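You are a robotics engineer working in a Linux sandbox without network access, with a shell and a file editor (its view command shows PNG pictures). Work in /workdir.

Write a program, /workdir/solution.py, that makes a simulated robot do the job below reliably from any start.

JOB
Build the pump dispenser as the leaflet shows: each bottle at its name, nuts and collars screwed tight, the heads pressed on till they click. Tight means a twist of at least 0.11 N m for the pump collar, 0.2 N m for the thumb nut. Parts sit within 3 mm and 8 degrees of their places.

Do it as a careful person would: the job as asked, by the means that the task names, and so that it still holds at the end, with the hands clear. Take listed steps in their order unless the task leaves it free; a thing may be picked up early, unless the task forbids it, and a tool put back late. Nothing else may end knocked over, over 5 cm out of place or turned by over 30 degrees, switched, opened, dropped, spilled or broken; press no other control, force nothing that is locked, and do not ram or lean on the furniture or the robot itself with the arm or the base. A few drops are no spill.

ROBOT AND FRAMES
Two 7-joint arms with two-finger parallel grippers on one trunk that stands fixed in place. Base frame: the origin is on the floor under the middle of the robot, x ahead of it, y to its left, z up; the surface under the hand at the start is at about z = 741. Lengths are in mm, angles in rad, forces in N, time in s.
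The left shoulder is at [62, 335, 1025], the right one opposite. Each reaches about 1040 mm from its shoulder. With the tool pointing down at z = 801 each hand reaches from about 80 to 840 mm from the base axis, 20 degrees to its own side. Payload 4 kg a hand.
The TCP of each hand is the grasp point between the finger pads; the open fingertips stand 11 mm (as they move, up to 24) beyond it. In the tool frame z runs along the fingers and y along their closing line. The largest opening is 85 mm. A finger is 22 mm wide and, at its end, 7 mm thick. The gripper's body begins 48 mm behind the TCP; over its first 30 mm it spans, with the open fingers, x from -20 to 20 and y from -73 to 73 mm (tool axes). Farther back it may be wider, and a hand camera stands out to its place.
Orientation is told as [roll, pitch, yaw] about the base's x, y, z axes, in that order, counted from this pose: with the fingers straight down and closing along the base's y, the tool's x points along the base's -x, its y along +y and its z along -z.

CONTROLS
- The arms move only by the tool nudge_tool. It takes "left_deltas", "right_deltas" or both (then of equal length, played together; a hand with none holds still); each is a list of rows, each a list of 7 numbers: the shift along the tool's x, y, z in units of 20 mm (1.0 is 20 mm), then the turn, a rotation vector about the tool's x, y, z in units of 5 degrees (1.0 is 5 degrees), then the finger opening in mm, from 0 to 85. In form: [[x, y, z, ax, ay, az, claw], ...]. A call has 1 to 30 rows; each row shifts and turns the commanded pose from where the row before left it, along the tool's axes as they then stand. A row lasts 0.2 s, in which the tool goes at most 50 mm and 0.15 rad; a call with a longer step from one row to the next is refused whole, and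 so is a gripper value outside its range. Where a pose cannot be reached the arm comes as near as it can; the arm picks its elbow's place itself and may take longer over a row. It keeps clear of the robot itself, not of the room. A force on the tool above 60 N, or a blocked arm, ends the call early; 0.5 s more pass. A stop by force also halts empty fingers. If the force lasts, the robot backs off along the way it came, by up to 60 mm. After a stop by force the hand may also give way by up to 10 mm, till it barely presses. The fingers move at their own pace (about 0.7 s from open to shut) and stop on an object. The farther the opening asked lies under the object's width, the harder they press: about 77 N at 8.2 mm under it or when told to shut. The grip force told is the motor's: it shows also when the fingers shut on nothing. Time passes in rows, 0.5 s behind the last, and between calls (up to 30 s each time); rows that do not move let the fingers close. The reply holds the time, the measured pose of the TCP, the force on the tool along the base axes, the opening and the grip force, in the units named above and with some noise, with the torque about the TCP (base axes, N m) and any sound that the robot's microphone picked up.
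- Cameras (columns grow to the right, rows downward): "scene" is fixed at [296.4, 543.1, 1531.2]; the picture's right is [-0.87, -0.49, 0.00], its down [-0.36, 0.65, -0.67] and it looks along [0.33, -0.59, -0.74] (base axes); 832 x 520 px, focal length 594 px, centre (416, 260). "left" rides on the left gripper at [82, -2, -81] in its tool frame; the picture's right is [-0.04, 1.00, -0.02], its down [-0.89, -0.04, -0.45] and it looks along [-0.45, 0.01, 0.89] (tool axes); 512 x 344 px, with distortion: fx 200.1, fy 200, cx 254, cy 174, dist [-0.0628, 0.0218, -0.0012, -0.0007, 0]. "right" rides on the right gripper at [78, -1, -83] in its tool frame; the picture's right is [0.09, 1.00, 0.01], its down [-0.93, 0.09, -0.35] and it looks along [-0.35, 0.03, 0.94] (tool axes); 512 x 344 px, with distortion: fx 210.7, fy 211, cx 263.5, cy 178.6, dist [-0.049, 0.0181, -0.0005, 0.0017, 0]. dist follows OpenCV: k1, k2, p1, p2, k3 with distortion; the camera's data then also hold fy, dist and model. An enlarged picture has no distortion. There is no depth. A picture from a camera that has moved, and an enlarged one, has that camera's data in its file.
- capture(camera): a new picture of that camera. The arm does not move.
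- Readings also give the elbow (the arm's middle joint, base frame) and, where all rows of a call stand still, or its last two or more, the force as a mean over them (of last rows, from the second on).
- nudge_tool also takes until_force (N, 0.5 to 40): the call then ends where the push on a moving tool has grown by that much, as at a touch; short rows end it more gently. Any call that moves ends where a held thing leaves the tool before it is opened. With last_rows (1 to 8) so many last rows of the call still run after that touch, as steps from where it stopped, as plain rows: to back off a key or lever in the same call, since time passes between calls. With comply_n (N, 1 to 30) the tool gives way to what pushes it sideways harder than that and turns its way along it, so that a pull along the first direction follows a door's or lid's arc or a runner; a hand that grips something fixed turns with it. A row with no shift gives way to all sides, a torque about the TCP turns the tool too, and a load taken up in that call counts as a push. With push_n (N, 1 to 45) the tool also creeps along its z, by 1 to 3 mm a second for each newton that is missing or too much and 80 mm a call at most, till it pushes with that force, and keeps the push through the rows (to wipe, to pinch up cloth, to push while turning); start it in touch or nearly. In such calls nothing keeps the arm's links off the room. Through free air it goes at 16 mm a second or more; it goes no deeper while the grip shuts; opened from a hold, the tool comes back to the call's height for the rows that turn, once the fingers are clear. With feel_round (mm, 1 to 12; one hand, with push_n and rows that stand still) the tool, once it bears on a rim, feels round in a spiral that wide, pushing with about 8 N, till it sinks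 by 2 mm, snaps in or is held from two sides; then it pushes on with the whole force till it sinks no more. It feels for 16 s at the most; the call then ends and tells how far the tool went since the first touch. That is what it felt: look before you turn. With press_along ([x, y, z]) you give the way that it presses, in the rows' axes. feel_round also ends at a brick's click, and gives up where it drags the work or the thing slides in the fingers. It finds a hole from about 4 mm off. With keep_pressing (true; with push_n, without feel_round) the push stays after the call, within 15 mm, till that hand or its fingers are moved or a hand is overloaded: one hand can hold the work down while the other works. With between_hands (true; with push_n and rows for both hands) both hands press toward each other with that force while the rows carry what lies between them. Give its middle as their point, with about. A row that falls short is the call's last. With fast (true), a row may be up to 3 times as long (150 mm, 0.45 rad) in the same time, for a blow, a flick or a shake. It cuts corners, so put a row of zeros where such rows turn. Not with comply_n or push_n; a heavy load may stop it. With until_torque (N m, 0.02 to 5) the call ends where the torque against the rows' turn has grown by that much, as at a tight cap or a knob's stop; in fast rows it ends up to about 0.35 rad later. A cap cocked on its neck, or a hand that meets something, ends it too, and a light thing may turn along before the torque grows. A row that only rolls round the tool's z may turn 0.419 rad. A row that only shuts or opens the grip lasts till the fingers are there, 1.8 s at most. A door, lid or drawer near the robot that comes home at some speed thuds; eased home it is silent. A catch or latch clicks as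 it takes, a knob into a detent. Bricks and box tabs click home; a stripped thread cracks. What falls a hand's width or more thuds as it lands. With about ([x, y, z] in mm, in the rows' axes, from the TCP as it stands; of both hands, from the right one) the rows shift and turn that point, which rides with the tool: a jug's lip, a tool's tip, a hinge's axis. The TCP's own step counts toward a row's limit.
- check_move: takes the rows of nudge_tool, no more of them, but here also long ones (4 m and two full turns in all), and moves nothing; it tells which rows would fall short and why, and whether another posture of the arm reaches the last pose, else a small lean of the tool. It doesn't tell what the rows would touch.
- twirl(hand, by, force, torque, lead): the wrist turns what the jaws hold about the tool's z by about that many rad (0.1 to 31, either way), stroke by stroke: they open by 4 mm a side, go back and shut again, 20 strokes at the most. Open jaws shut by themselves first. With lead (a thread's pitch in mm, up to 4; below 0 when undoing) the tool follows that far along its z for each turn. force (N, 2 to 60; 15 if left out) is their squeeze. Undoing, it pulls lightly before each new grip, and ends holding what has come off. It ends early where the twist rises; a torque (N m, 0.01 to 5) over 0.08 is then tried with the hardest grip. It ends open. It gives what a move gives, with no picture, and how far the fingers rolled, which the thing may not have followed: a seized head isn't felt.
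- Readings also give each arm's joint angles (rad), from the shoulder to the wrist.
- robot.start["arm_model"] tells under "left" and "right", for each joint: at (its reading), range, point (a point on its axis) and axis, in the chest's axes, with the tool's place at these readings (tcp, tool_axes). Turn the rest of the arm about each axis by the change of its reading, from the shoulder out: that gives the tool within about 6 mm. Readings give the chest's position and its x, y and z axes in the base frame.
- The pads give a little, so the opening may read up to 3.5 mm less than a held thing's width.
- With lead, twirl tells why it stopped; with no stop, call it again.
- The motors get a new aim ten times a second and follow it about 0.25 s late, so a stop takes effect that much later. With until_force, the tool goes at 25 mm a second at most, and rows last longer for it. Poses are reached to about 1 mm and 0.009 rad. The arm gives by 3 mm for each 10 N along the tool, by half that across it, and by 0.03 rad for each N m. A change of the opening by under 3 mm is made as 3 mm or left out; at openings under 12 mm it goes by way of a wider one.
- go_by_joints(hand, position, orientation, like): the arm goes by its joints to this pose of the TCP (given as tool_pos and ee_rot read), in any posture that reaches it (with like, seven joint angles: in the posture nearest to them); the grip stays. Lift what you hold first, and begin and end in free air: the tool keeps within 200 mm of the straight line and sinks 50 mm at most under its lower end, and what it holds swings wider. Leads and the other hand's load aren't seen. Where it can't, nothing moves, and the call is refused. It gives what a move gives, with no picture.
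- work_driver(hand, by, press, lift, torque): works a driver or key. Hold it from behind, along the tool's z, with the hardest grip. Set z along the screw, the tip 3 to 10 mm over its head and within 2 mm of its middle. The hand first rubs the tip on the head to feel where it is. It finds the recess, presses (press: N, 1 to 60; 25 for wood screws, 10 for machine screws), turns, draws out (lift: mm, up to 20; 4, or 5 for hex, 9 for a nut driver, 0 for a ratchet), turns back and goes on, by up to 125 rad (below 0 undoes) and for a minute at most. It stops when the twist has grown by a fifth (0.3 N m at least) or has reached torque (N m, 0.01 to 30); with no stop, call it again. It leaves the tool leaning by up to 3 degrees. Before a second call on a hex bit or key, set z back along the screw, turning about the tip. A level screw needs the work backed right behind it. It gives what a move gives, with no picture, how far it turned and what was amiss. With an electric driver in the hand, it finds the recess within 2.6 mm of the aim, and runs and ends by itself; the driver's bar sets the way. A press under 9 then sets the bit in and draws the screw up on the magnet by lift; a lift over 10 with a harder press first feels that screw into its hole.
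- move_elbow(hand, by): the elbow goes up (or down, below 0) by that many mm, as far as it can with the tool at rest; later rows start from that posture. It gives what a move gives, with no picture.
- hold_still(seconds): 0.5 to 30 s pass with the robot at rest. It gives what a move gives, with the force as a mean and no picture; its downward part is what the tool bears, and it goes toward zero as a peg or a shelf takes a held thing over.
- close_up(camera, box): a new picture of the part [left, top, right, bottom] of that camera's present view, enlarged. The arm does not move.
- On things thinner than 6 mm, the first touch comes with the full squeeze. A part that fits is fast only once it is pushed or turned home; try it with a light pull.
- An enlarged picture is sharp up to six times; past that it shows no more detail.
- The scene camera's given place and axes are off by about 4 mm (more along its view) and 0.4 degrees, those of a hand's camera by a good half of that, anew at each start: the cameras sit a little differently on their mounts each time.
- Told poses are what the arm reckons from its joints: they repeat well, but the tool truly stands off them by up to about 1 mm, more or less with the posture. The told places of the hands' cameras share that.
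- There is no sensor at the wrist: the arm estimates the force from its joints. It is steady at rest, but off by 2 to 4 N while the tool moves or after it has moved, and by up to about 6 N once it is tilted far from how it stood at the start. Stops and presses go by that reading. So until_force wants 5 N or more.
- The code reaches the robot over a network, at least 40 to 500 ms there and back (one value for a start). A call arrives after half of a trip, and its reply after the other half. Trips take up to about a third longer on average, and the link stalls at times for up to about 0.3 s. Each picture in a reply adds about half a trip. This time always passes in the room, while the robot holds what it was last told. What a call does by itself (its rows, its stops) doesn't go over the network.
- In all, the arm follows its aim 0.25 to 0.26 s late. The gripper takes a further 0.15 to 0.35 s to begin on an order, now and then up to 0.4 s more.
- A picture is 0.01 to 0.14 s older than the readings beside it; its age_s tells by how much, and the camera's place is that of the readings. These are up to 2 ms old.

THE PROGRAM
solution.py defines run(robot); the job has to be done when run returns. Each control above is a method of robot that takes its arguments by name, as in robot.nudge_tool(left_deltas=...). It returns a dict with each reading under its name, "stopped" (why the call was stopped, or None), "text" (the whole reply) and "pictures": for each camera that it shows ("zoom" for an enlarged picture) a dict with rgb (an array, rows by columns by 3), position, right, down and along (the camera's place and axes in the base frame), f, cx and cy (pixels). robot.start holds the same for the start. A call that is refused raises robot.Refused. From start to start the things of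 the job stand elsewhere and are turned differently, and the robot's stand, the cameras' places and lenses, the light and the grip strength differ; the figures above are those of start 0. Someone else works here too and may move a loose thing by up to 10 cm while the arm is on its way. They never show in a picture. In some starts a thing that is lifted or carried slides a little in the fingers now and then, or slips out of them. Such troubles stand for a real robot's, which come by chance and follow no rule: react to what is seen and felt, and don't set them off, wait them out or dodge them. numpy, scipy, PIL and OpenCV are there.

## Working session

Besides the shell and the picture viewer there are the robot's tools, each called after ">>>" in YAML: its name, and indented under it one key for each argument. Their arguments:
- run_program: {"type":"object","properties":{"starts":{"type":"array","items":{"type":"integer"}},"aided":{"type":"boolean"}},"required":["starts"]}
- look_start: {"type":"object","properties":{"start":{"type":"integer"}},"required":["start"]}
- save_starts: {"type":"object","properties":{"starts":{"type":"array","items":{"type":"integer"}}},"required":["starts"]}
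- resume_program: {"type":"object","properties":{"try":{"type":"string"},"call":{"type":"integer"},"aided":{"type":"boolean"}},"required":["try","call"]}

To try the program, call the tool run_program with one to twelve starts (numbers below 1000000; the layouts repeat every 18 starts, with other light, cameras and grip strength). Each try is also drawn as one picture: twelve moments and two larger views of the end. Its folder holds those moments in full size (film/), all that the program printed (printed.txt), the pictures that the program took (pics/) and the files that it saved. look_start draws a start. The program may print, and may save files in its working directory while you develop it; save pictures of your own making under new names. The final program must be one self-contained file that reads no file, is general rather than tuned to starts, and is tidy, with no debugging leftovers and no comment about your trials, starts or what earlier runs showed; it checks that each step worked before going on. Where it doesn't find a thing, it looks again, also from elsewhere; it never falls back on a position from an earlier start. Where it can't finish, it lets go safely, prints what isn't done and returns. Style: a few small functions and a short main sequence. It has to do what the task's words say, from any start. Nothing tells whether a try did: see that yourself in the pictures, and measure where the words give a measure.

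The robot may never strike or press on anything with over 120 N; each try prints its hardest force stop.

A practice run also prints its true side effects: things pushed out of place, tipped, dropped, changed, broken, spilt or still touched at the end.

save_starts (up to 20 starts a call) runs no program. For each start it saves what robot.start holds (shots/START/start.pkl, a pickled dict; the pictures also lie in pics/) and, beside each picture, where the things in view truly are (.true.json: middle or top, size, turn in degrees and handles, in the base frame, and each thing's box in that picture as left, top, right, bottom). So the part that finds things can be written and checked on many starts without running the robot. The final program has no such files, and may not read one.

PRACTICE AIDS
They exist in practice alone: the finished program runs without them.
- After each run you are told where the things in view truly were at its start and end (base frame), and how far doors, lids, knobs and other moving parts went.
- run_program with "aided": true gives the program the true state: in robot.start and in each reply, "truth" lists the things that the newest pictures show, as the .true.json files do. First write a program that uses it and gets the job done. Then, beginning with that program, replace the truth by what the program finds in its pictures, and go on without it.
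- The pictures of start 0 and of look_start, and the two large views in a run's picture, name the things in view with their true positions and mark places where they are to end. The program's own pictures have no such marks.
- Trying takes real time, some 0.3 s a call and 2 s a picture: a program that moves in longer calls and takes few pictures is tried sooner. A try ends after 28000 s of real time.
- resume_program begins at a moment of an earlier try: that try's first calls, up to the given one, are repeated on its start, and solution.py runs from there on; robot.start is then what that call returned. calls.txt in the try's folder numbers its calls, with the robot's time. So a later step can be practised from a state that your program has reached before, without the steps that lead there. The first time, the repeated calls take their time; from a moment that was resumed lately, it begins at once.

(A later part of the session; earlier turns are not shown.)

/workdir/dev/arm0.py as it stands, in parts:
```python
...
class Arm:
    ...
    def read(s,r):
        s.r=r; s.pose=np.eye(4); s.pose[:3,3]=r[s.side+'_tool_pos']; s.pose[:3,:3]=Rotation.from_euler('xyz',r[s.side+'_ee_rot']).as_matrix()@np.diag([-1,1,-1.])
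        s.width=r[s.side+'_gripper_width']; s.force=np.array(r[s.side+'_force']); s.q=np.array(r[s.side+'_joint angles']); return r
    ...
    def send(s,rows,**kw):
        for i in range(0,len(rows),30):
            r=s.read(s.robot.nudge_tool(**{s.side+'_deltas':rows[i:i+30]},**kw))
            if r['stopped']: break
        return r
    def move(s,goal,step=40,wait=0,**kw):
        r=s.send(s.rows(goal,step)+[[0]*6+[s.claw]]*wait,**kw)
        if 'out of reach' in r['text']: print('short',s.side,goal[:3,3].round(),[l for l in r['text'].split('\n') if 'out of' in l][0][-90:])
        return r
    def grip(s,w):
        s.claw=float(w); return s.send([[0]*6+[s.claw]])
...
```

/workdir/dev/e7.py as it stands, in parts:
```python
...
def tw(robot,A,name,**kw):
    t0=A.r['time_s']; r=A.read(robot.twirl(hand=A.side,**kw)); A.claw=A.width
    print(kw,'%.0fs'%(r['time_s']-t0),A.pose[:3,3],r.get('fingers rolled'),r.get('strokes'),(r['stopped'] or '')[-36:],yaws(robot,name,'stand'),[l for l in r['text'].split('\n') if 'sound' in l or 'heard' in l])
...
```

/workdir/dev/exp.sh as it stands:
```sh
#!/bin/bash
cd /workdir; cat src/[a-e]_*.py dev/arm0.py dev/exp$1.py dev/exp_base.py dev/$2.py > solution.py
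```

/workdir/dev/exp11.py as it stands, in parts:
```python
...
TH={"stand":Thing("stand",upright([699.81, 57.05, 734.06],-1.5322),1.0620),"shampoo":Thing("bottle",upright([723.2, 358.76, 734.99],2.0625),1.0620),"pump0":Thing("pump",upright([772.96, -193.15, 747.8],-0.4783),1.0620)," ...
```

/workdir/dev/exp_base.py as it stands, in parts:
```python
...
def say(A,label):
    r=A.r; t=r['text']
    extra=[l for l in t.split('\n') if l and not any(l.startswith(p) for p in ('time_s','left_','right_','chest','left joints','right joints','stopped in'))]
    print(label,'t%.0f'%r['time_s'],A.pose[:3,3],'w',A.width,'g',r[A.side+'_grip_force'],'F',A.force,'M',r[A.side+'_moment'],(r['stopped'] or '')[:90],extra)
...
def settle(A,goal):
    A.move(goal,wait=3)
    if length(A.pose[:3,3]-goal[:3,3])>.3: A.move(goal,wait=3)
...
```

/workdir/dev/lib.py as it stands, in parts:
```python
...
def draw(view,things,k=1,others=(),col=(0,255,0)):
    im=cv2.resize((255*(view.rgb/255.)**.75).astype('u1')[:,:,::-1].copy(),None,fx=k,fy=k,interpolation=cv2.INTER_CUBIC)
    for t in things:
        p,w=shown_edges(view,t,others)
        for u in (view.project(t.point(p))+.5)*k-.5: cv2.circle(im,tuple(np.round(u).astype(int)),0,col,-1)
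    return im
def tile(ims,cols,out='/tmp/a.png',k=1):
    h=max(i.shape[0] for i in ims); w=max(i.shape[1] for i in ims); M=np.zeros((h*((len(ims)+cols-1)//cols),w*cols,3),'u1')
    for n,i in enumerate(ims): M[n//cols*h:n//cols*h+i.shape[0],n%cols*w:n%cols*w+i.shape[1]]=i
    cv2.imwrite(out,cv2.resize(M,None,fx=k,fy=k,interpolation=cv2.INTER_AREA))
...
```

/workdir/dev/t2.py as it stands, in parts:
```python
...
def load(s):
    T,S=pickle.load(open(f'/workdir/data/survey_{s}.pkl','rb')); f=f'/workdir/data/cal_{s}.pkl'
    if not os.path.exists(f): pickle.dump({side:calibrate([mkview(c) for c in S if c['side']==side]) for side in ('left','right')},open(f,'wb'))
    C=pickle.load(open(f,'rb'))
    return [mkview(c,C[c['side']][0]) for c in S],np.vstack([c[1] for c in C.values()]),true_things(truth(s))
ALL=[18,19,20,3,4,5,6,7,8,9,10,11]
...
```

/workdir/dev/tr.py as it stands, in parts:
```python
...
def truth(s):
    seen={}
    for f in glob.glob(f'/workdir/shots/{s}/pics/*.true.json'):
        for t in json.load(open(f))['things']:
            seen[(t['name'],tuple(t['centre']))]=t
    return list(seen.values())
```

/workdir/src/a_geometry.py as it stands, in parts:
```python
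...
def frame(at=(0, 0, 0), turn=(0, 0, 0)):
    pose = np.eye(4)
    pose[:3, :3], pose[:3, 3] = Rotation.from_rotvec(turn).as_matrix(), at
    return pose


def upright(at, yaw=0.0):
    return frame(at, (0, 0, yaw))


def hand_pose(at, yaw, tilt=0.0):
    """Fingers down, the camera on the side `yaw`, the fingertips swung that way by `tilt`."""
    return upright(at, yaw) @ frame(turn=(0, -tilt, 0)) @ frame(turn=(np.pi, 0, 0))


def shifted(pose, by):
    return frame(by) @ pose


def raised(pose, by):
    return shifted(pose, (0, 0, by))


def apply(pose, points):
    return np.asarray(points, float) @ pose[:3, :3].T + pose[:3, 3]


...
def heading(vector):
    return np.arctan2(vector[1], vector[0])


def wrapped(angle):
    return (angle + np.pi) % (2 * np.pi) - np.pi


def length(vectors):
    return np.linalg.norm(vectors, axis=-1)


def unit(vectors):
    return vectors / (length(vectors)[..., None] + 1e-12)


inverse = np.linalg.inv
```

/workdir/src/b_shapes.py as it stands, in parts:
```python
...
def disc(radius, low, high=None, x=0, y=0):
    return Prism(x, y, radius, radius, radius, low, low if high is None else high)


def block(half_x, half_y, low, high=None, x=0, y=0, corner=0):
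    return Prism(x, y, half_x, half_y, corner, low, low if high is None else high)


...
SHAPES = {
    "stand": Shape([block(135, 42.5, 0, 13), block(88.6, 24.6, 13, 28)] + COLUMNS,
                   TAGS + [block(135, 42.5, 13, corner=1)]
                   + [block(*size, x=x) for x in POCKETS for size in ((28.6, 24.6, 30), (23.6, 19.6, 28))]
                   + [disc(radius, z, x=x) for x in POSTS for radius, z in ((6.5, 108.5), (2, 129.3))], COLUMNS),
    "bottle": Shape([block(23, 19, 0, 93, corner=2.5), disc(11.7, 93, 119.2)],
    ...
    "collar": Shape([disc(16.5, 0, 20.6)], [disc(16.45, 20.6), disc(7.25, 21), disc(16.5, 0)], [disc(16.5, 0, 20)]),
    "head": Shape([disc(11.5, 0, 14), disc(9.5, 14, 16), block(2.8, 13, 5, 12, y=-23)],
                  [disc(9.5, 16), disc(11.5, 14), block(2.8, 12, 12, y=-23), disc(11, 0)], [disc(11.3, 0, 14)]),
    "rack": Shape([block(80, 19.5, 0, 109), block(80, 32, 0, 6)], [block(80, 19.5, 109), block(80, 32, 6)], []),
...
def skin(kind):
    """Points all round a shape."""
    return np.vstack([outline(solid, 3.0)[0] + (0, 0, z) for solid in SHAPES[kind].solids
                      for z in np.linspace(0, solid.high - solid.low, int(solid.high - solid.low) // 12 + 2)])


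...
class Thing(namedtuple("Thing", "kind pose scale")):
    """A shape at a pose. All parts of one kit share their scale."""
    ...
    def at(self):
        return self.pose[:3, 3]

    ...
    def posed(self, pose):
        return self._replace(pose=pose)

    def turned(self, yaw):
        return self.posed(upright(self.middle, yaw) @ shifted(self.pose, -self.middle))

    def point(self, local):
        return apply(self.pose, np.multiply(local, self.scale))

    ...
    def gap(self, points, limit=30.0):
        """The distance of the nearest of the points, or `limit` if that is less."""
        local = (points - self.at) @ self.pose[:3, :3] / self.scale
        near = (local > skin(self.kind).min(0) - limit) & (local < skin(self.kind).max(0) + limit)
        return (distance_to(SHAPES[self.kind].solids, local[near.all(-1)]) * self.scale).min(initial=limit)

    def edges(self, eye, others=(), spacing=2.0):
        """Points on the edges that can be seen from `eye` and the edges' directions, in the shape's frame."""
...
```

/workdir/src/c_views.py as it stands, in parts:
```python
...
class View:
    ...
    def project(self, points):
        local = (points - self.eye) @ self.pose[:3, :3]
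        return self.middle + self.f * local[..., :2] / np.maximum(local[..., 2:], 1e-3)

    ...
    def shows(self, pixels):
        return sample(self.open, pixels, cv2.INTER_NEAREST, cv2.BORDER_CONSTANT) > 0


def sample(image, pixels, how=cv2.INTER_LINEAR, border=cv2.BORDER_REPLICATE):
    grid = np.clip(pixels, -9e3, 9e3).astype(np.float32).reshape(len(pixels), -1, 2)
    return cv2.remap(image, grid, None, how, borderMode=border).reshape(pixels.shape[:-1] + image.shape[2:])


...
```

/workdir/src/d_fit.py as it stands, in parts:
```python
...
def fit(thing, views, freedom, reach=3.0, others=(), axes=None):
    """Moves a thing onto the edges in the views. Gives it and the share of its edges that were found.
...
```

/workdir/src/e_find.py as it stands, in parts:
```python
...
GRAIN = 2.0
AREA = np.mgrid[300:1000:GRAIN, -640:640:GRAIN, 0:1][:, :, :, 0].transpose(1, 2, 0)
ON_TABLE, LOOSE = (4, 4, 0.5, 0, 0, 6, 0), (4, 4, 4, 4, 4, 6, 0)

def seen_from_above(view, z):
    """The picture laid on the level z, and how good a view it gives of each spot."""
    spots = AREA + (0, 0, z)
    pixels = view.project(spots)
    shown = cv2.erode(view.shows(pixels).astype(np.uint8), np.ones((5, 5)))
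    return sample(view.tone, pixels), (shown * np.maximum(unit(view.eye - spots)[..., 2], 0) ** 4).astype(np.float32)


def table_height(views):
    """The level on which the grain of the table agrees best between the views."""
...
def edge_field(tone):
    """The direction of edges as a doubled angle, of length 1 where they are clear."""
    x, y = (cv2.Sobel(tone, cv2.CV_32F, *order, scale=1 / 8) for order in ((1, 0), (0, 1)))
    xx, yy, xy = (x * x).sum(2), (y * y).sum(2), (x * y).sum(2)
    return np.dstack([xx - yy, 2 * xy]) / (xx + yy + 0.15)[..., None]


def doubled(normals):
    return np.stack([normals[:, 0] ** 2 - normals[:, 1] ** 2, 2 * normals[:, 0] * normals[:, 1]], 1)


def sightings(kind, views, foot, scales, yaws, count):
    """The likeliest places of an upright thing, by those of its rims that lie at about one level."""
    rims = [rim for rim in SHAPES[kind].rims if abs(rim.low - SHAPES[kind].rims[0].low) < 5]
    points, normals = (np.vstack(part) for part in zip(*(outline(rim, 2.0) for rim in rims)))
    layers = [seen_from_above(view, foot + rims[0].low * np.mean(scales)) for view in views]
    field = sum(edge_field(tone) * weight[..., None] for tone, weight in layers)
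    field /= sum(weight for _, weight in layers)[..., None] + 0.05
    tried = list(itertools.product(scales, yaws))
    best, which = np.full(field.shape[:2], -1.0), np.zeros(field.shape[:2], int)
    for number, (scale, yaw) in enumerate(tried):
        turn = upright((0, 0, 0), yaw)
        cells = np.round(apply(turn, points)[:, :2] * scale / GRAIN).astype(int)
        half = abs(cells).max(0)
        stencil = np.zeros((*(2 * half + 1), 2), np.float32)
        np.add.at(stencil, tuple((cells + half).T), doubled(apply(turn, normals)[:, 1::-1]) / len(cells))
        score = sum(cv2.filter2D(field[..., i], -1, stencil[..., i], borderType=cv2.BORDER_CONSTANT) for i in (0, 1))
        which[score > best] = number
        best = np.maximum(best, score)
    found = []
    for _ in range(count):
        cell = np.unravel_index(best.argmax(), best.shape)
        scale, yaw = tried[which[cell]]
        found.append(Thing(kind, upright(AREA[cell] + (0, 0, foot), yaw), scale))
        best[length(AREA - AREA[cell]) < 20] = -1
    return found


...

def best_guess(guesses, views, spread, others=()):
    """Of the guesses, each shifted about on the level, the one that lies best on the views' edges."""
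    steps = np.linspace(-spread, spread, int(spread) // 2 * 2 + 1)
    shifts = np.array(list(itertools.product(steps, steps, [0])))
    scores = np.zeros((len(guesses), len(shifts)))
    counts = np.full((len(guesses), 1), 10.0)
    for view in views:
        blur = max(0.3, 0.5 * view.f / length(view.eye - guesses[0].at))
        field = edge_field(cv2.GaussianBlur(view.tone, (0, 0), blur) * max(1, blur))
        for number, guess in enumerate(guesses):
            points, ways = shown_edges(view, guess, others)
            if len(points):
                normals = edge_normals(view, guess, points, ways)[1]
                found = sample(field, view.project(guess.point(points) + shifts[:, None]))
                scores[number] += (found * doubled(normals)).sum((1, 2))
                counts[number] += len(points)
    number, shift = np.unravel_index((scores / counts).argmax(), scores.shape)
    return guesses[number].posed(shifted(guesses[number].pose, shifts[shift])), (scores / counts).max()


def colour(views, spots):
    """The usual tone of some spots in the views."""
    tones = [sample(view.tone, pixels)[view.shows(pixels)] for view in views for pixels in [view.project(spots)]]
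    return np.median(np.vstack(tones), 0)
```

View /tmp/a.png

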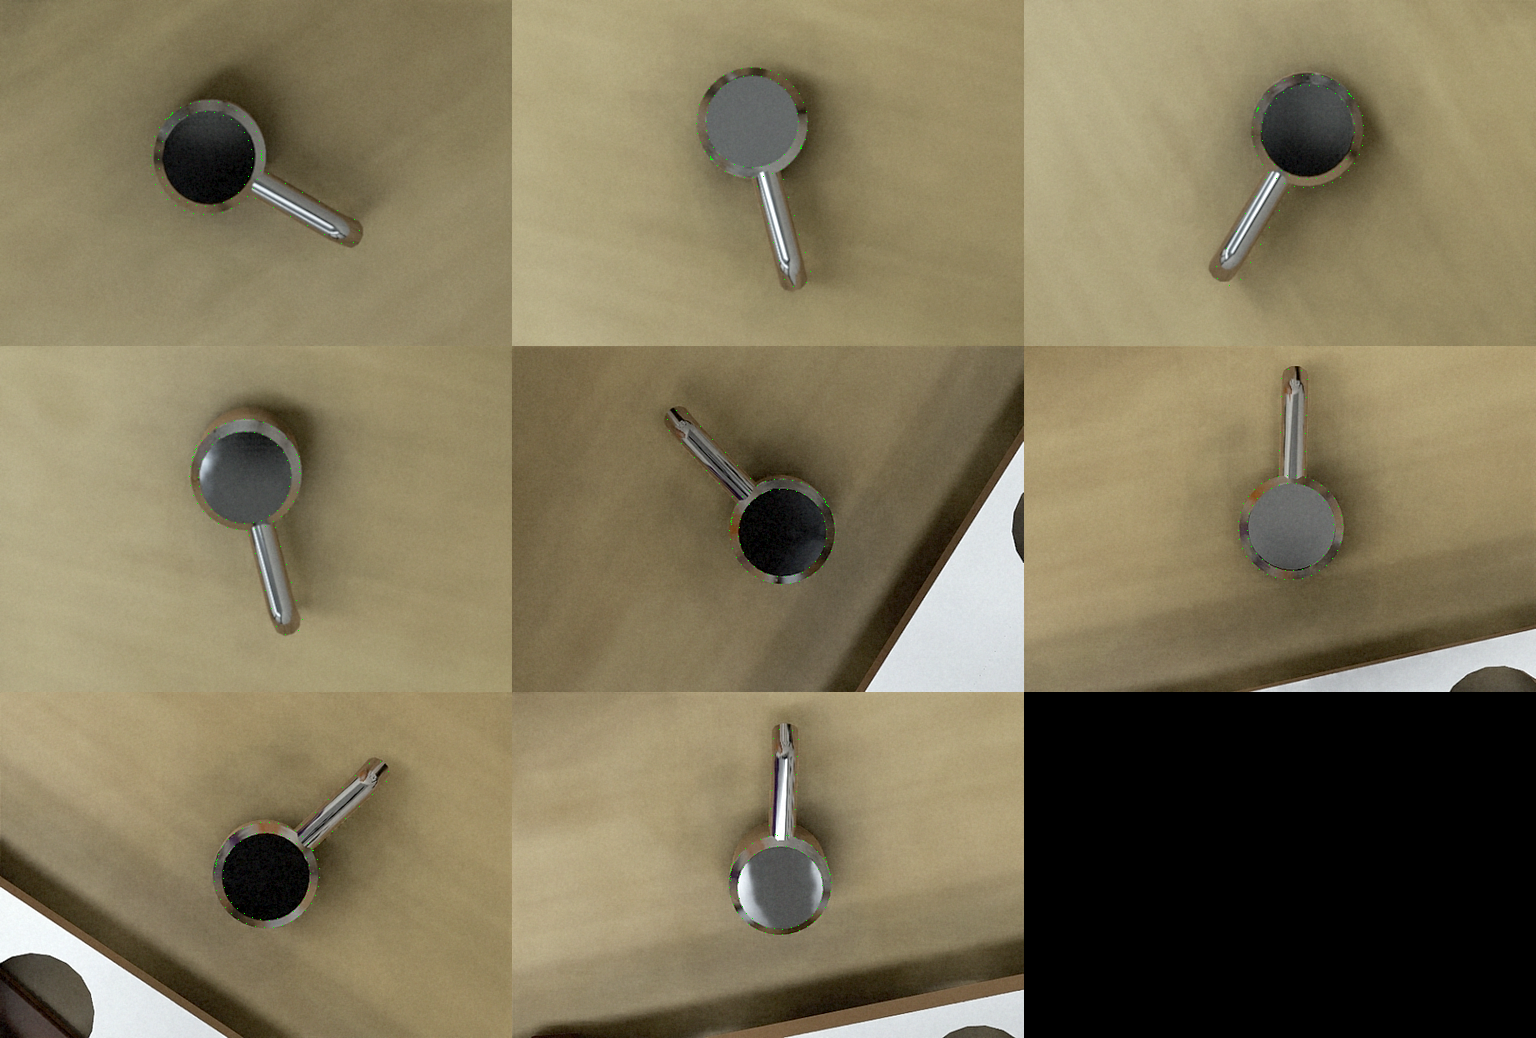

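```bash
cd /workdir && python - <<'E'
p='src/b_shapes.py'; s=open(p).read()
s=s.replace('''[disc(11.5, 0, 14), disc(9.5, 14, 16), block(2.8, 13, 5, 12, y=-23)],
                  [disc(9.5, 16), disc(11.5, 14), block(2.8, 12, 12, y=-23), disc(11, 0)], [disc(11.3, 0, 14)]),''','''[disc(11.4, 0, 14), disc(9.5, 14, 16), block(2.4, 13, 5, 11.5, y=-23)],
                  [disc(9.5, 16), disc(11.4, 14), block(2.4, 11.5, 11.5, y=-23)], []),''')
open(p,'w').write(s)
p='src/e_find.py'; s=open(p).read()
a=s.index('def sightings'); b=s.index('def best_guess')
s=s[:a]+'''def sightings(samples, views):
    """Yields the samples, which lie at one spot, shifted to where the views suggest; the likeliest first."""
    first = samples[0]
    points, ways = first.edges(first.middle + (0, 0, 1000))
    heights = first.point(points)[:, 2]
    level = heights[0] if first.lean < 0.1 else np.sort(heights)[len(heights) // 2]
    points, ways = points[abs(heights - level) < 6], ways[abs(heights - level) < 6]
    layers = [seen_from_above(view, level) for view in views]
    field = sum(edge_field(tone) * weight[..., None] for tone, weight in layers)
    field /= sum(weight for _, weight in layers)[..., None] + 0.05
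    best, which = np.full(field.shape[:2], -1.0), np.zeros(field.shape[:2], int)
    for number, thing in enumerate(samples):
        cells = np.round((thing.point(points) - thing.middle)[:, :2] / GRAIN).astype(int)
        normals = unit((ways @ thing.pose[:2, :3].T) * (1, -1))
        half = abs(cells).max(0)
        stencil = np.zeros((*(2 * half + 1), 2), np.float32)
        np.add.at(stencil, tuple((cells + half).T), doubled(normals) / len(cells))
        score = sum(cv2.filter2D(field[..., i], -1, stencil[..., i], borderType=cv2.BORDER_CONSTANT) for i in (0, 1))
        which[score > best] = number
        best = np.maximum(best, score)
    while best.max() > 0.05:
        cell = np.unravel_index(best.argmax(), best.shape)
        thing = samples[which[cell]]
        yield thing.posed(shifted(thing.pose, AREA[cell] - thing.middle * (1, 1, 0)))
        cv2.circle(best, (int(cell[1]), int(cell[0])), int(16 / GRAIN), -1, -1)


def facing(views, thing, count=5):
    """The views that show a thing best."""
    middle = thing.point([(0, 0, SHAPES[thing.kind].rims[0].low)])
    views = [view for view in views if view.shows(view.project(middle))[0]]
    return sorted(views, key=lambda view: length((view.eye - middle[0]) * (2, 2, 1)) / view.f)[:count]


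'''+s[b:]
a=s.index('def colour')
s=s[:a]+'''def recognise(guess, views, spread, swing, others=()):
    """The thing within `spread` mm and `swing` degrees of the guess, and the share of its edges that were found."""
    turns = guess.kind not in ROUND or abs(guess.pose[2, 2]) < 0.9
    step = 200 / np.ptp(guess.point(skin(guess.kind))[:, :2], axis=0).max()
    yaws = np.radians(step * np.arange(-int(swing / step), swing / step)) if turns else [0]
    thing = best_guess([guess.turned(yaw) for yaw in yaws], views, spread, others)[0]
    return fit(thing, views, LOOSE if guess.kind == "bar" else (4, 4, 0, 0, 0, 6 * turns, 0), 2.5, others)


def overlap(one, other):
    """Whether the middle of one thing lies in, over or under the other."""
    plumb = np.outer(np.arange(-100, 100, 3), (0, 0, 1))
    return min(other.gap(one.middle + plumb), one.gap(other.middle + plumb)) < 2


def find(sample, views, count, taken, around=None):
    """Up to `count` things that rest as the sample does, away from the things `taken`: pairs of thing and share."""
    full = {"head": 360, "bar": 180, "rack": 180}.get(sample.kind, 1) if abs(sample.pose[2, 2]) > 0.9 else 360
    step = 400 / np.ptp(sample.point(skin(sample.kind))[:, :2], axis=0).max()
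    guesses = (guess for guess in sightings([sample.turned(yaw) for yaw in np.radians(np.arange(0, full, step))], views)
               if (around is None or length((guess.middle - around)[:2]) < 170) and facing(views, guess)
               and not any(overlap(guess, thing) for thing in taken))
    swing = {"head": 180, "bottle": 90}.get(sample.kind, 4) if abs(sample.pose[2, 2]) > 0.9 else 8
    found = []
    for thing, share in sorted((recognise(guess, facing(views, guess), 2, swing, taken)
                                for guess in itertools.islice(guesses, 2 * count + 3)), key=lambda pair: -pair[1]):
        if not any(overlap(thing, other) for other, _ in found):
            found.append((thing, share))
    return found[:count]


def find_stand(views):
    """The stand, whose foot and size also give the table's height and the kit's scale."""
    level = table_height(views)
    guess = next(sightings([Thing("stand", upright((0, 0, level), yaw), scale) for scale in np.arange(0.9, 1.11, 0.025)
                            for yaw in np.radians(np.arange(-160, -19, 2))], views))
    return fit(guess, facing(views, guess, 10), (4, 4, 3, 0, 0, 3, 3), 4)


def find_leaflet(points):
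    """The leaflet is the plane that holds most of the marked points above the table."""
    corners = points[np.random.default_rng(0).permuted(np.tile(np.arange(len(points)), (300, 1)), axis=1)[:, :3]]
    normals = unit(np.cross(corners[:, 1] - corners[:, 0], corners[:, 2] - corners[:, 0]) + 1e-6)
    on_plane = abs(((points - corners[:, :1]) * normals[:, None]).sum(2)) < 3
    points = points[on_plane[on_plane.sum(1).argmax()]]
    normal = np.linalg.svd(points - points.mean(0), full_matrices=False)[2][2]
    normal *= np.sign(normal[2])
    pose = upright(points.mean(0), heading(normal) + np.pi / 2) @ frame(turn=(np.arccos(normal[2]), 0, 0))
    low, high = np.percentile(apply(inverse(pose), points), (0.5, 99.5), axis=0)
    return Thing("leaflet", pose @ frame(((low[0] + high[0]) / 2, low[1] - 20, 0)), (high[0] - low[0] + 70) / 400)


'''+s[a:]
s=s.replace("ON_TABLE, LOOSE = (4, 4, 0.5, 0, 0, 6, 0), (4, 4, 4, 4, 4, 6, 0)",'LOOSE = (4, 4, 4, 4, 4, 6, 0)\nROUND = ("nut", "pump", "collar")')
open(p,'w').write(s)
E
cat > dev/t1.py <<'E'
__name__='x'; exec(open('/workdir/dev/t2.py').read())
for s in sys.argv[1:] or ALL:
    V,P,TT=load(s); t0=time.time()
    st,sh=find_stand(V); k=st.scale; z=st.at[2]; lf=find_leaflet(P[P[:,2]>z+15])
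    print(s,st.at-TT[0].at,'k %.4f %.4f'%(k,TT[0].scale),'share %.2f'%sh,'t %.1f'%(time.time()-t0),end=' ')
    taken=[st,lf]
    for kind,foot,n in [('bar',11*k,1),('pump',12*k,3),('rack',0,1),('bottle',0,3),('collar',0,3),('nut',0,2),('head',0,3)]:
        F=find(Thing(kind,upright((0,0,z+foot)),k),V,n+1,[t for t in taken if kind!='rack' or t.kind!='pump']); taken+=[f[0] for f in F[:n]]; out=[]
        for c,sh in F:
            t=min((t for t in TT if t.kind==(kind if kind!='rack' else 'pump')),key=lambda t:length((c.at-t.at)[:2]))
            dy=wrapped(c.yaw-t.yaw) if kind=='head' else wrapped(2*(c.yaw-t.yaw))/2 if kind in('bar','bottle') else 0
            out.append('%s%.2f%s'%('' if length((c.at-t.at)[:2])<3 else 'x',sh,'Y%d'%np.degrees(dy) if abs(dy)>.06 else ''))
        print('|',kind,*out,end=' ')
    print('t %.0f'%(time.time()-t0),flush=True)
E
export OMP_NUM_THREADS=1; (python dev/t1.py 18 19 20 3 4 5 > /tmp/o1 2>&1 &  python dev/t1.py 6 7 8 9 10 11 > /tmp/o2 2>&1; wait); cat /tmp/o1 /tmp/o2
```

```text
18 [ 1.37  0.52 -0.71] k 1.0371 1.0333 share 0.67 t 12.8 | bar 0.81 | pump 0.59 0.53 0.52 x0.29 | rack 0.63 x0.37 | bottle 0.72 0.71 0.64 x0.20Y-77 | collar 0.79 0.64 0.48 x0.37 | nut 0.67 0.66 x0.34 | head x0.71Y-47 0.54 0.52 0.49 t 41
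19 [-0.27 -0.16  0.54] k 0.9265 0.9259 share 0.75 t 12.8 | bar 0.85 | pump 0.63 0.62 0.61 x0.24 | rack 0.63 x0.27 | bottle 0.79 0.78 0.76 x0.19Y-84 | collar 0.87 0.86 0.85 x0.32 | nut 0.85 0.78 x0.35 | head 0.54 0.53 0.49 x0.25Y-70 t 40
20 [ 0.6  0.6 -1.1] k 1.0720 1.0704 share 0.75 t 13.6 | bar 0.50 | pump 0.62 0.60 0.60 x0.22 | rack 0.63 x0.37 | bottle 0.63 0.55 0.51 x0.25Y-20 | collar 0.79 0.76 0.66 x0.31 | nut 0.83 0.75 x0.39 | head 0.59 0.56 0.45 x0.27Y-71 t 43
3 [ 0.49 -0.09  0.56] k 1.0591 1.0593 share 0.74 t 13.5 | bar 0.83 | pump 0.65 0.65 0.61 x0.29 | rack 0.61 x0.36 | bottle 0.81 0.80 0.69 x0.21Y47 | collar 0.87 0.82 0.76 x0.34 | nut 0.85 0.83 x0.27 | head 0.56 0.56 0.51 x0.23Y-143 t 41
4 [ 1.06 -0.23 -0.23] k 1.0637 1.0630 share 0.77 t 12.7 | bar 0.61 | pump 0.69 0.68 0.68 x0.26 | rack 0.58 x0.46 | bottle 0.77 0.75 0.74 x0.12Y23 | collar 0.88 0.85 0.77 x0.38 | nut 0.79 0.73 x0.35 | head 0.61 0.58 0.58 x0.29Y-103 t 37
5 [-0.88  0.45 -0.52] k 1.0138 1.0111 share 0.72 t 13.0 | bar 0.60 | pump 0.60 0.54 0.49 x0.24 | rack 0.50 x0.21 | bottle 0.61 0.57 0.55 x0.26Y-18 | collar 0.72 0.69 0.69 x0.32 | nut 0.78 0.78 x0.38 | head 0.58 0.57 0.53 x0.37Y-179 t 38
6 [ 0.8  -0.83  0.06] k 1.0752 1.0704 share 0.67 t 12.7 | bar 0.95 | pump 0.61 0.60 0.58 x0.22 | rack 0.72 x0.36 | bottle 0.91 0.73 0.71 x0.27 | collar 0.87 0.83 0.81 x0.39 | nut 0.90 0.85 x0.34 | head 0.67 0.57 0.57 x0.27Y17 t 39
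7 [-0.7   0.5  -0.22] k 0.9611 0.9593 share 0.78 t 13.0 | bar 0.84 | pump 0.72 0.66 0.64 x0.28 | rack 0.73 x0.26 | bottle 0.76 0.74 0.70 x0.21Y-78 | collar 0.88 0.82 0.75 x0.37 | nut 0.87 0.85 x0.35 | head 0.61 0.58 0.52 x0.24Y-67 t 38
8 [-0.05  0.16  0.26] k 0.9646 0.9630 share 0.74 t 13.8 | bar 0.73 | pump 0.61 0.58 0.58 x0.29 | rack 0.63 x0.31 | bottle 0.80 0.68 0.59 x0.20Y44 | collar 0.74 0.69 0.68 x0.38 | nut 0.84 0.81 x0.33 | head 0.65 0.61 0.57 x0.29Y82 t 43
9 [ 0.51  0.1  -1.48] k 1.0330 1.0333 share 0.77 t 13.7 | bar 0.57 | pump 0.64 0.63 0.63 x0.25 | rack 0.55 x0.54 | bottle 0.76 0.71 0.62 x0.18Y-29 | collar 0.83 0.78 0.71 x0.36 | nut 0.84 0.80 x0.37 | head 0.60 0.53 0.51 x0.26Y-93 t 43
10 [-0.74  0.13 -1.08] k 0.9424 0.9407 share 0.71 t 12.8 | bar 0.98 | pump 0.57 0.55 0.54 x0.24 | rack 0.52 x0.23 | bottle 0.71 0.69 0.63 x0.20Y-37 | collar 0.69 0.66 0.62 x0.37 | nut 0.85 0.71 x0.24 | head 0.58 0.55 0.54 x0.30Y179 t 41
11 [-0.16  0.95 -1.42] k 1.0620 1.0630 share 0.75 t 12.9 | bar 0.85 | pump 0.63 0.60 0.57 x0.23 | rack 0.68 x0.32 | bottle 0.81 0.71 0.70 x0.19Y3 | collar 0.85 0.82 0.76 x0.34 | nut 0.82 0.81 x0.32 | head 0.56 0.54 0.52 x0.22Y111 t 43
```

```bash
cd /workdir && cat > dev/t5.py <<'E'
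__name__='x'; exec(open('/workdir/dev/t2.py').read())
V,P,TT=load(18); z=740.3;k=1.037
F=find(Thing('head',upright((0,0,z)),k),V,4,[t for t in TT if t.kind!='head']); print([(f[0].at,f[1],len(facing(V,f[0]))) for f in F])
ims=[draw(v,[F[0][0]]) for v in facing(V,F[0][0])[:2]]
for s in (20,9):
    V,P,TT=load(s); z=TT[0].at[2];k=TT[0].scale
    F=find(Thing('bar',upright((0,0,z+11*k)),k),V,1,[]); print(F[0][0].at,np.degrees(F[0][0].lean),F[0][1],[t for t in truth(s) if 'bar' in t['name']])
    c,sh=fit(F[0][0],facing(V,F[0][0],8),LOOSE,8); print(c.at,np.degrees(c.lean),sh)
    ims+=[draw(v,[c]) for v in facing(V,F[0][0])[:2]]
tile(ims,3)
E
python dev/t5.py
```

```text
[(array([ 597.91, -266.67,  740.3 ]), np.float64(0.5367647058823529), 5), (array([ 671.93, -259.61,  740.3 ]), np.float64(0.5142857142857142), 5), (array([622.9 , 211.26, 740.3 ]), np.float64(0.4940047961630695), 5), (array([879.2 ,  64.09, 740.3 ]), np.float64(0.2517985611510791), 5)]
[572.9  135.72 745.91] 3.048191945093621 0.5354046242774566 [{'name': 'locking bar', 'centre': [572.0, 134.0, 750.0], 'size': [282.0, 41.0, 9.0], 'yaw': -140.0, 'tilt': 6, 'foot_top_z': [738.0, 762.0], 'box': [261, 122, 361, 229]}]
[572.19 135.19 745.67] 4.209336542650135 0.5231818181818182
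[522.58 126.08 758.48] 2.5755803165093973 0.573655494933749 [{'name': 'locking bar', 'centre': [522.0, 126.0, 763.0], 'size': [272.0, 39.0, 8.0], 'yaw': -88.0, 'tilt': 0, 'foot_top_z': [759.0, 767.0], 'box': [212, 121, 346, 150]}]
[522.59 126.27 758.27] 2.7910899699432012 0.6378676470588235
```

View /tmp/a.png

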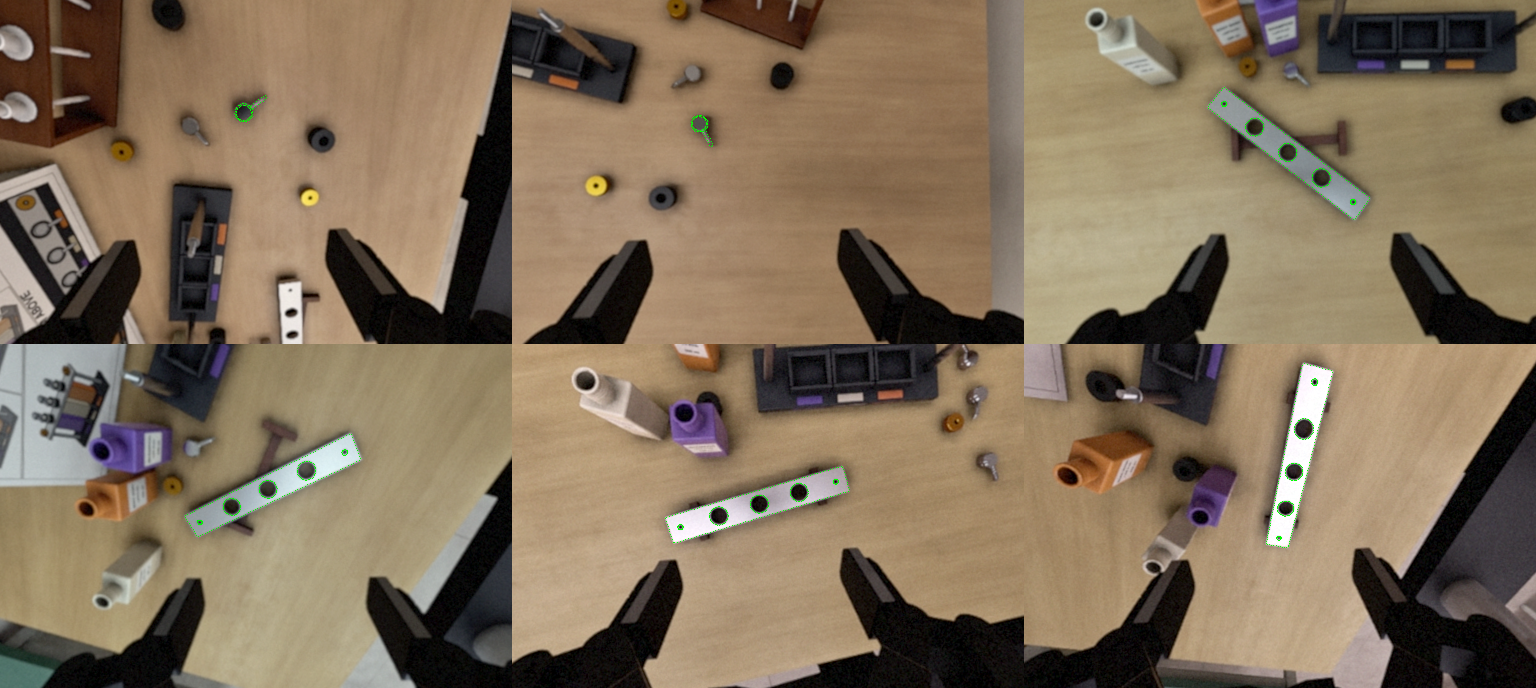

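```bash
cd /workdir && sed -n 1,5p dev/e7.py > dev/e10.py; cat >> dev/e10.py <<'E'
def run(robot):
    L=Arm(robot,'left'); R=Arm(robot,'right')
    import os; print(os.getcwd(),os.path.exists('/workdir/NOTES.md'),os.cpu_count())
    tw(robot,L,'collar',by=31,force=15,torque=.08,lead=3.2)
    for tq in (.18,.25,.35,.45): tw(robot,L,'collar',by=.5,force=15,torque=tq,lead=3.2); print([l for l in L.r['text'].split('\n') if 'heard' in l])
E
dev/exp.sh 11 e10
```

```text
(no output)
```

>>> resume_program:
  try: "019_start11"
  call: 162
  aided: true

```text
start 11: the program ran to its end; ended at 631 s after 10 calls; force stops 0; side effects: the hand isn't clear of pd pump0; picture: runs/021_start11/film.png
truly, at the start (base frame, mm): dispenser stand middle [700.0, 56.0, 804.0], turned -88.0 degrees; shampoo refill bottle middle [725.0, 357.0, 799.0], turned 120.0 degrees; dip tube pump middle [774.0, -195.0, 815.0], turned -27.0 degrees; conditioner refill bottle middle [634.0, 257.0, 799.0], turned 122.0 degrees; dip tube pump middle [776.0, -245.0, 815.0], turned 101.0 degrees; body wash refill bottle middle [730.0, 456.0, 799.0], turned -68.0 degrees; dip tube pump middle [779.0, -296.0, 815.0], turned 116.0 degrees; locking bar middle [480.0, 104.0, 751.0], turned -76.0 degrees; pump collar middle [654.0, -136.0, 747.0], turned -82.0 degrees; pump head middle [499.0, -141.0, 744.0], turned -46.0 degrees; pump collar middle [693.0, -216.0, 747.0], turned -58.0 degrees; pump head middle [655.0, 352.0, 744.0], turned -109.0 degrees; pump collar middle [685.0, -331.0, 747.0], turned -101.0 degrees; pump head middle [591.0, -156.0, 744.0], turned -76.0 degrees; thumb nut middle [571.0, 295.0, 743.0], turned -101.0 degrees; thumb nut middle [479.0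, -245.0, 743.0], turned -103.0 degrees
truly, at the end (base frame, mm): dispenser stand middle [700.0, 57.0, 804.0], turned -120.0 degrees; shampoo refill bottle middle [732.0, 112.0, 814.0], turned 60.0 degrees; conditioner refill bottle middle [700.0, 57.0, 814.0], turned 60.0 degrees; dip tube pump middle [776.0, -245.0, 815.0], turned 101.0 degrees; body wash refill bottle middle [668.0, 2.0, 814.0], turned -120.0 degrees; dip tube pump middle [779.0, -296.0, 815.0], turned 116.0 degrees; locking bar middle [701.0, 58.0, 856.0], turned -120.0 degrees; pump collar middle [726.0, -134.0, 747.0], turned -82.0 degrees; pump head middle [499.0, -141.0, 744.0], turned -46.0 degrees; pump collar middle [693.0, -216.0, 747.0], turned -58.0 degrees; pump head middle [655.0, 352.0, 744.0], turned -109.0 degrees; pump collar middle [700.0, 57.0, 872.0], turned -170.0 degrees; pump head middle [591.0, -156.0, 744.0], turned -76.0 degrees; thumb nut middle [762.0, 163.0, 867.0], turned -36.0 degrees; thumb nut middle [479.0, -245.0, 743.0], turned -103.0 degrees; leaflet middle [912.0, 135.0, 858.0], turned -75.0 degrees
/workdir/runs/021_start11 True 2
{'by': 31, 'force': 15, 'torque': 0.08, 'lead': 3.2} 22s [698.   55.5 885.4] 0.035 2 e wrist rose to the torque asked for [(' stand', [700.0, 56.0, 804.0], -88.0, 0), ('collar', [700.0, 56.0, 872.0], -134.0, 0)] []
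{'by': 0.5, 'force': 15, 'torque': 0.18, 'lead': 3.2} 13s [697.7  55.8 885.3] 0.035 2 e wrist rose to the torque asked for [(' stand', [700.0, 56.0, 804.0], -97.0, 0), ('collar', [700.0, 56.0, 872.0], -146.0, 0)] []
[]
{'by': 0.5, 'force': 15, 'torque': 0.25, 'lead': 3.2} 13s [697.8  56.5 885.3] 0.035 2 e wrist rose to the torque asked for [(' stand', [700.0, 56.0, 804.0], -105.0, 0), ('collar', [700.0, 56.0, 872.0], -154.0, 0)] []
[]
{'by': 0.5, 'force': 15, 'torque': 0.35, 'lead': 3.2} 13s [697.7  56.7 885.4] 0.035 2 e wrist rose to the torque asked for [(' stand', [700.0, 56.0, 804.0], -112.0, 0), ('collar', [700.0, 56.0, 872.0], -162.0, 0)] []
[]
{'by': 0.5, 'force': 15, 'torque': 0.45, 'lead': 3.2} 13s [697.8  57.4 885.2] 0.035 2 e wrist rose to the torque asked for [(' stand', [700.0, 57.0, 804.0], -120.0, 0), ('collar', [700.0, 57.0, 872.0], -170.0, 0)] []
[]
```

```bash
cd /workdir && sed -n 1,5p dev/e7.py > dev/e11.py; cat >> dev/e11.py <<'E'
def rel(robot,name):
    y=yaws(robot,name,'stand'); return '%d/%d'%(y[-1][2]-y[0][2],y[0][2])
def curve(robot,A,name,steps,push):
    A.grip(0); A.send([[0,0,push/80,0,0,0,0]]*4+[[0]*6+[0]]*3); say(A,'pushed'); o=[]
    for deg in steps:
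        A.send([[0,0,0,0,0,deg/5,0]]+[[0]*6+[0]]); m=A.r[A.side+'_moment'][2]
        o.append('%.2f@%s%s'%(m,rel(robot,name),' CRACK' if 'heard' in A.r['text'] else ''))
        if 'crack' in A.r['text']: break
    print(*o); A.send([[0,0,-push/80,0,0,0,0]]*4); A.grip(50)
def run(robot):
    L=Arm(robot,'left'); R=Arm(robot,'right'); st=TH['stand']; k=st.scale
    curve(robot,L,'collar',[-5]*3+[2.5]*24,22)
    L.move(raised(L.pose,45)); G=hand_pose(st.point((-116,0,116.5+25)),-.4); L.move(raised(G,50)); settle(L,G)
    curve(robot,L,'nut',[4]*20,28)
E
dev/exp.sh 11 e11
```

```text
(no output)
```

>>> resume_program:
  try: "019_start11"
  call: 162
  aided: true

```text
start 11: the program ran to its end; ended at 633 s after 106 calls; force stops 0; side effects: the hand isn't clear of pd bottle0; picture: runs/022_start11/film.png
truly, at the start (base frame, mm): dispenser stand middle [700.0, 56.0, 804.0], turned -88.0 degrees; shampoo refill bottle middle [725.0, 357.0, 799.0], turned 120.0 degrees; dip tube pump middle [774.0, -195.0, 815.0], turned -27.0 degrees; conditioner refill bottle middle [634.0, 257.0, 799.0], turned 122.0 degrees; dip tube pump middle [776.0, -245.0, 815.0], turned 101.0 degrees; body wash refill bottle middle [730.0, 456.0, 799.0], turned -68.0 degrees; dip tube pump middle [779.0, -296.0, 815.0], turned 116.0 degrees; locking bar middle [480.0, 104.0, 751.0], turned -76.0 degrees; pump collar middle [654.0, -136.0, 747.0], turned -82.0 degrees; pump head middle [499.0, -141.0, 744.0], turned -46.0 degrees; pump collar middle [693.0, -216.0, 747.0], turned -58.0 degrees; pump head middle [655.0, 352.0, 744.0], turned -109.0 degrees; pump collar middle [685.0, -331.0, 747.0], turned -101.0 degrees; pump head middle [591.0, -156.0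, 744.0], turned -76.0 degrees; thumb nut middle [571.0, 295.0, 743.0], turned -101.0 degrees; thumb nut middle [479.0, -245.0, 743.0], turned -103.0 degrees
truly, at the end (base frame, mm): dispenser stand middle [713.0, 104.0, 804.0], turned -88.0 degrees; shampoo refill bottle middle [711.0, 167.0, 814.0], turned 92.0 degrees; dip tube pump middle [713.0, 104.0, 840.0], turned -20.0 degrees; conditioner refill bottle middle [713.0, 104.0, 814.0], turned 92.0 degrees; dip tube pump middle [776.0, -245.0, 815.0], turned 101.0 degrees; body wash refill bottle middle [715.0, 40.0, 814.0], turned -88.0 degrees; dip tube pump middle [779.0, -296.0, 815.0], turned 116.0 degrees; locking bar middle [713.0, 105.0, 856.0], turned -88.0 degrees; pump collar middle [726.0, -134.0, 747.0], turned -82.0 degrees; pump head middle [499.0, -141.0, 744.0], turned -46.0 degrees; pump collar middle [693.0, -216.0, 747.0], turned -58.0 degrees; pump head middle [655.0, 352.0, 744.0], turned -109.0 degrees; pump collar middle [713.0, 104.0, 872.0], turned -138.0 degrees; pump head middle [591.0, -156.0, 744.0], turned -76.0 degrees; thumb nut middle [708.0, 227.0, 867.0], turned -3.0 degrees; thumb nut middle [479.0, -245.0, 743.0], turned -103.0 degrees
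pushed t561 [699.2  55.4 885.4] w 34.3 g 55.2 F [-4.8  1.7 25.8] M [0.21, 0.11, 0.1]  []
0.00@-33/-88 -0.11@-28/-88 0.00@-23/-88 0.06@-26/-88 0.10@-28/-88 0.07@-30/-88 0.07@-33/-88 0.11@-35/-88 0.08@-38/-88 0.06@-40/-88 0.10@-43/-88 0.11@-45/-88 0.15@-48/-88 0.25@-50/-88 0.78@-52/-88 1.27@-52/-88 1.23@-52/-88 1.08@-52/-88 1.05@-52/-88 0.86@-52/-88 0.83@-52/-88 0.73@-52/-88 0.74@-52/-88 0.84@-52/-88 1.18@-52/-88 1.24@-53/-88 1.32@-53/-88
short left [697.  54. 929.] : row 1 (row 1: joint 7 at its end (1 is at the shoulder); short by 14.0 mm and 0.017 rad)
pushed t608 [694.  177.1 883.9] w 22.2 g 54.7 F [-9.7 -0.3 46.5] M [0.1, 0.24, 0.23]  []
0.63@84/-87 0.71@84/-87 0.22@84/-87 0.39@84/-87 0.51@84/-87 0.01@84/-87 0.28@84/-88 0.43@84/-88 0.51@84/-88 0.51@84/-88 0.35@84/-88 0.06@84/-88 0.09@84/-88 0.11@85/-88 0.22@85/-88 0.25@85/-88 0.02@85/-88 -0.04@85/-88 0.01@85/-88 0.16@85/-88
```

```bash
cd /workdir && python - <<'E'
s=open('dev/e11.py').read()
s=s[:s.index('def run')]+'''def run(robot):
    L=Arm(robot,'left'); R=Arm(robot,'right'); st=TH['stand']; k=st.scale
    L.claw=50.; L.send([[0,0,0,0,0,-4,50]]*5)
    for tq in (.2,.3):
        curve(robot,L,'collar',[-20]*3,0)
        tw(robot,L,'collar',by=31,force=15,torque=tq,lead=3.2)
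        L.send([[0,0,0,0,0,-4,50]]*3)
        curve(robot,L,'collar',[-.5]*9,0)
    curve(robot,L,'collar',[1]*12,0)
    curve(robot,L,'collar',[-.5]*9,0)
    L.move(raised(L.pose,55)); st=st.posed(upright(st.at,np.radians(yaws(robot,'stand')[0][2]))); G=hand_pose(st.point((-116,0,116.5+25)),-.4); L.move(shifted(L.pose,(-40,20,15))); L.move(raised(G,70)); settle(L,G)
    curve(robot,L,'nut',[-1]*5+[4]*22,24)
'''
open('dev/e12.py','w').write(s)
E
dev/exp.sh 11 e12
```

```text
(no output)
```

>>> resume_program:
  try: "019_start11"
  call: 162
  aided: true

```text
start 11: the program ran to its end; ended at 726 s after 185 calls; force stops 0; side effects: the hand isn't clear of pd bottle0; picture: runs/023_start11/film.png
truly, at the start (base frame, mm): dispenser stand middle [700.0, 56.0, 804.0], turned -88.0 degrees; shampoo refill bottle middle [725.0, 357.0, 799.0], turned 120.0 degrees; dip tube pump middle [774.0, -195.0, 815.0], turned -27.0 degrees; conditioner refill bottle middle [634.0, 257.0, 799.0], turned 122.0 degrees; dip tube pump middle [776.0, -245.0, 815.0], turned 101.0 degrees; body wash refill bottle middle [730.0, 456.0, 799.0], turned -68.0 degrees; dip tube pump middle [779.0, -296.0, 815.0], turned 116.0 degrees; locking bar middle [480.0, 104.0, 751.0], turned -76.0 degrees; pump collar middle [654.0, -136.0, 747.0], turned -82.0 degrees; pump head middle [499.0, -141.0, 744.0], turned -46.0 degrees; pump collar middle [693.0, -216.0, 747.0], turned -58.0 degrees; pump head middle [655.0, 352.0, 744.0], turned -109.0 degrees; pump collar middle [685.0, -331.0, 747.0], turned -101.0 degrees; pump head middle [591.0, -156.0, 744.0], turned -76.0 degrees; thumb nut middle [571.0, 295.0, 743.0], turned -101.0 degrees; thumb nut middle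 [479.0, -245.0, 743.0], turned -103.0 degrees
truly, at the end (base frame, mm): dispenser stand middle [644.0, 104.0, 804.0], turned -146.0 degrees; shampoo refill bottle middle [696.0, 139.0, 814.0], turned 34.0 degrees; dip tube pump middle [644.0, 104.0, 840.0], turned -82.0 degrees; conditioner refill bottle middle [644.0, 104.0, 814.0], turned 35.0 degrees; dip tube pump middle [776.0, -245.0, 815.0], turned 101.0 degrees; body wash refill bottle middle [591.0, 69.0, 814.0], turned -146.0 degrees; dip tube pump middle [779.0, -296.0, 815.0], turned 116.0 degrees; locking bar middle [644.0, 105.0, 856.0], turned -146.0 degrees; pump collar middle [726.0, -134.0, 747.0], turned -82.0 degrees; pump head middle [499.0, -141.0, 744.0], turned -46.0 degrees; pump collar middle [693.0, -216.0, 747.0], turned -58.0 degrees; pump head middle [655.0, 352.0, 744.0], turned -109.0 degrees; pump collar middle [644.0, 104.0, 872.0], turned 167.0 degrees; pump head middle [591.0, -156.0, 744.0], turned -76.0 degrees; thumb nut middle [746.0, 172.0, 867.0], turned -81.0 degrees; thumb nut middle [479.0, -245.0, 743.0], turned -103.0 degrees
pushed t563 [698.8  56.1 886.6] w 34.3 g 54.9 F [2.2 0.4 0.4] M [-0.15, -0.13, 0.19]  []
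0.00@-17/-88 -0.03@3/-88 0.10@23/-88
{'by': 31, 'force': 15, 'torque': 0.2, 'lead': 3.2} 16s [700.1  56.5 885.2] 1.379 3 e wrist rose to the torque asked for [(' stand', [699.0, 57.0, 804.0], -97.0, 0), ('collar', [699.0, 56.0, 872.0], -146.0, 0)] []
pushed t591 [699.6  56.1 885.1] w 33.9 g 53.4 F [0.8 1.1 1.7] M [-0.09, 0.09, 0.08]  []
0.07@-49/-97 0.04@-49/-97 0.03@-48/-97 -0.03@-48/-97 0.00@-47/-97 -0.01@-47/-97 -0.02@-47/-97 0.02@-46/-97 0.03@-45/-97
pushed t607 [699.7  56.4 885.2] w 33.9 g 54.8 F [-0.8 -1.   0.4] M [0.05, -0.11, 0.13]  []
0.06@-25/-97 0.13@-5/-97 0.13@15/-97
{'by': 31, 'force': 15, 'torque': 0.3, 'lead': 3.2} 15s [699.4  56.6 884.6] 1.169 3 e wrist rose to the torque asked for [(' stand', [700.0, 57.0, 804.0], -107.0, 0), ('collar', [699.0, 57.0, 872.0], -157.0, 0)] []
pushed t633 [699.3  57.  884.6] w 33.9 g 54.8 F [-0.2 -2.1  0.3] M [0.13, -0.23, 0.22]  []
0.22@-50/-107 0.20@-50/-107 0.21@-49/-107 0.15@-49/-107 0.11@-48/-107 0.12@-47/-107 0.12@-47/-107 0.11@-47/-107 0.08@-46/-107
pushed t650 [699.2  56.6 884.6] w 33.9 g 54.5 F [0.1 0.8 0.1] M [-0.04, -0.07, 0.21]  []
0.20@-47/-107 0.15@-48/-107 0.22@-49/-107 0.24@-50/-107 0.21@-51/-107 0.21@-52/-107 0.47@-52/-107 0.77@-52/-108 0.79@-52/-109 0.78@-52/-110 0.80@-52/-111 0.81@-52/-112
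pushed t669 [699.2  56.8 884.7] w 33.5 g 55.0 F [ 0.3 -1.9  0.5] M [0.16, 0.0, 0.1]  []
0.13@-51/-112 0.13@-50/-112 0.12@-50/-112 0.12@-49/-112 0.08@-49/-112 0.06@-48/-112 0.00@-48/-112 0.00@-47/-112 0.00@-47/-112
short left [746. 171. 954.] : row 4 (row 4: joint 4 at its end (1 is at the shoulder); short by 12.0 mm and 0.052 rad)
pushed t693 [745.5 171.3 884.7] w 28.5 g 54.7 F [-7.6  1.9 29.4] M [0.12, 0.07, 0.36]  []
0.09@84/-112 0.01@85/-112 0.09@85/-112 0.03@85/-112 0.08@85/-112 0.72@83/-112 1.02@80/-112 0.36@77/-113 0.80@73/-113 0.68@70/-113 0.35@69/-116 0.81@68/-118 0.73@67/-119 0.72@67/-119 0.55@67/-119 0.43@67/-119 0.30@67/-119 0.27@67/-119 0.56@67/-119 0.30@67/-122 0.83@67/-125 0.78@66/-128 0.79@66/-132 0.69@67/-136 0.12@66/-139 0.72@66/-143 0.26@65/-146
```

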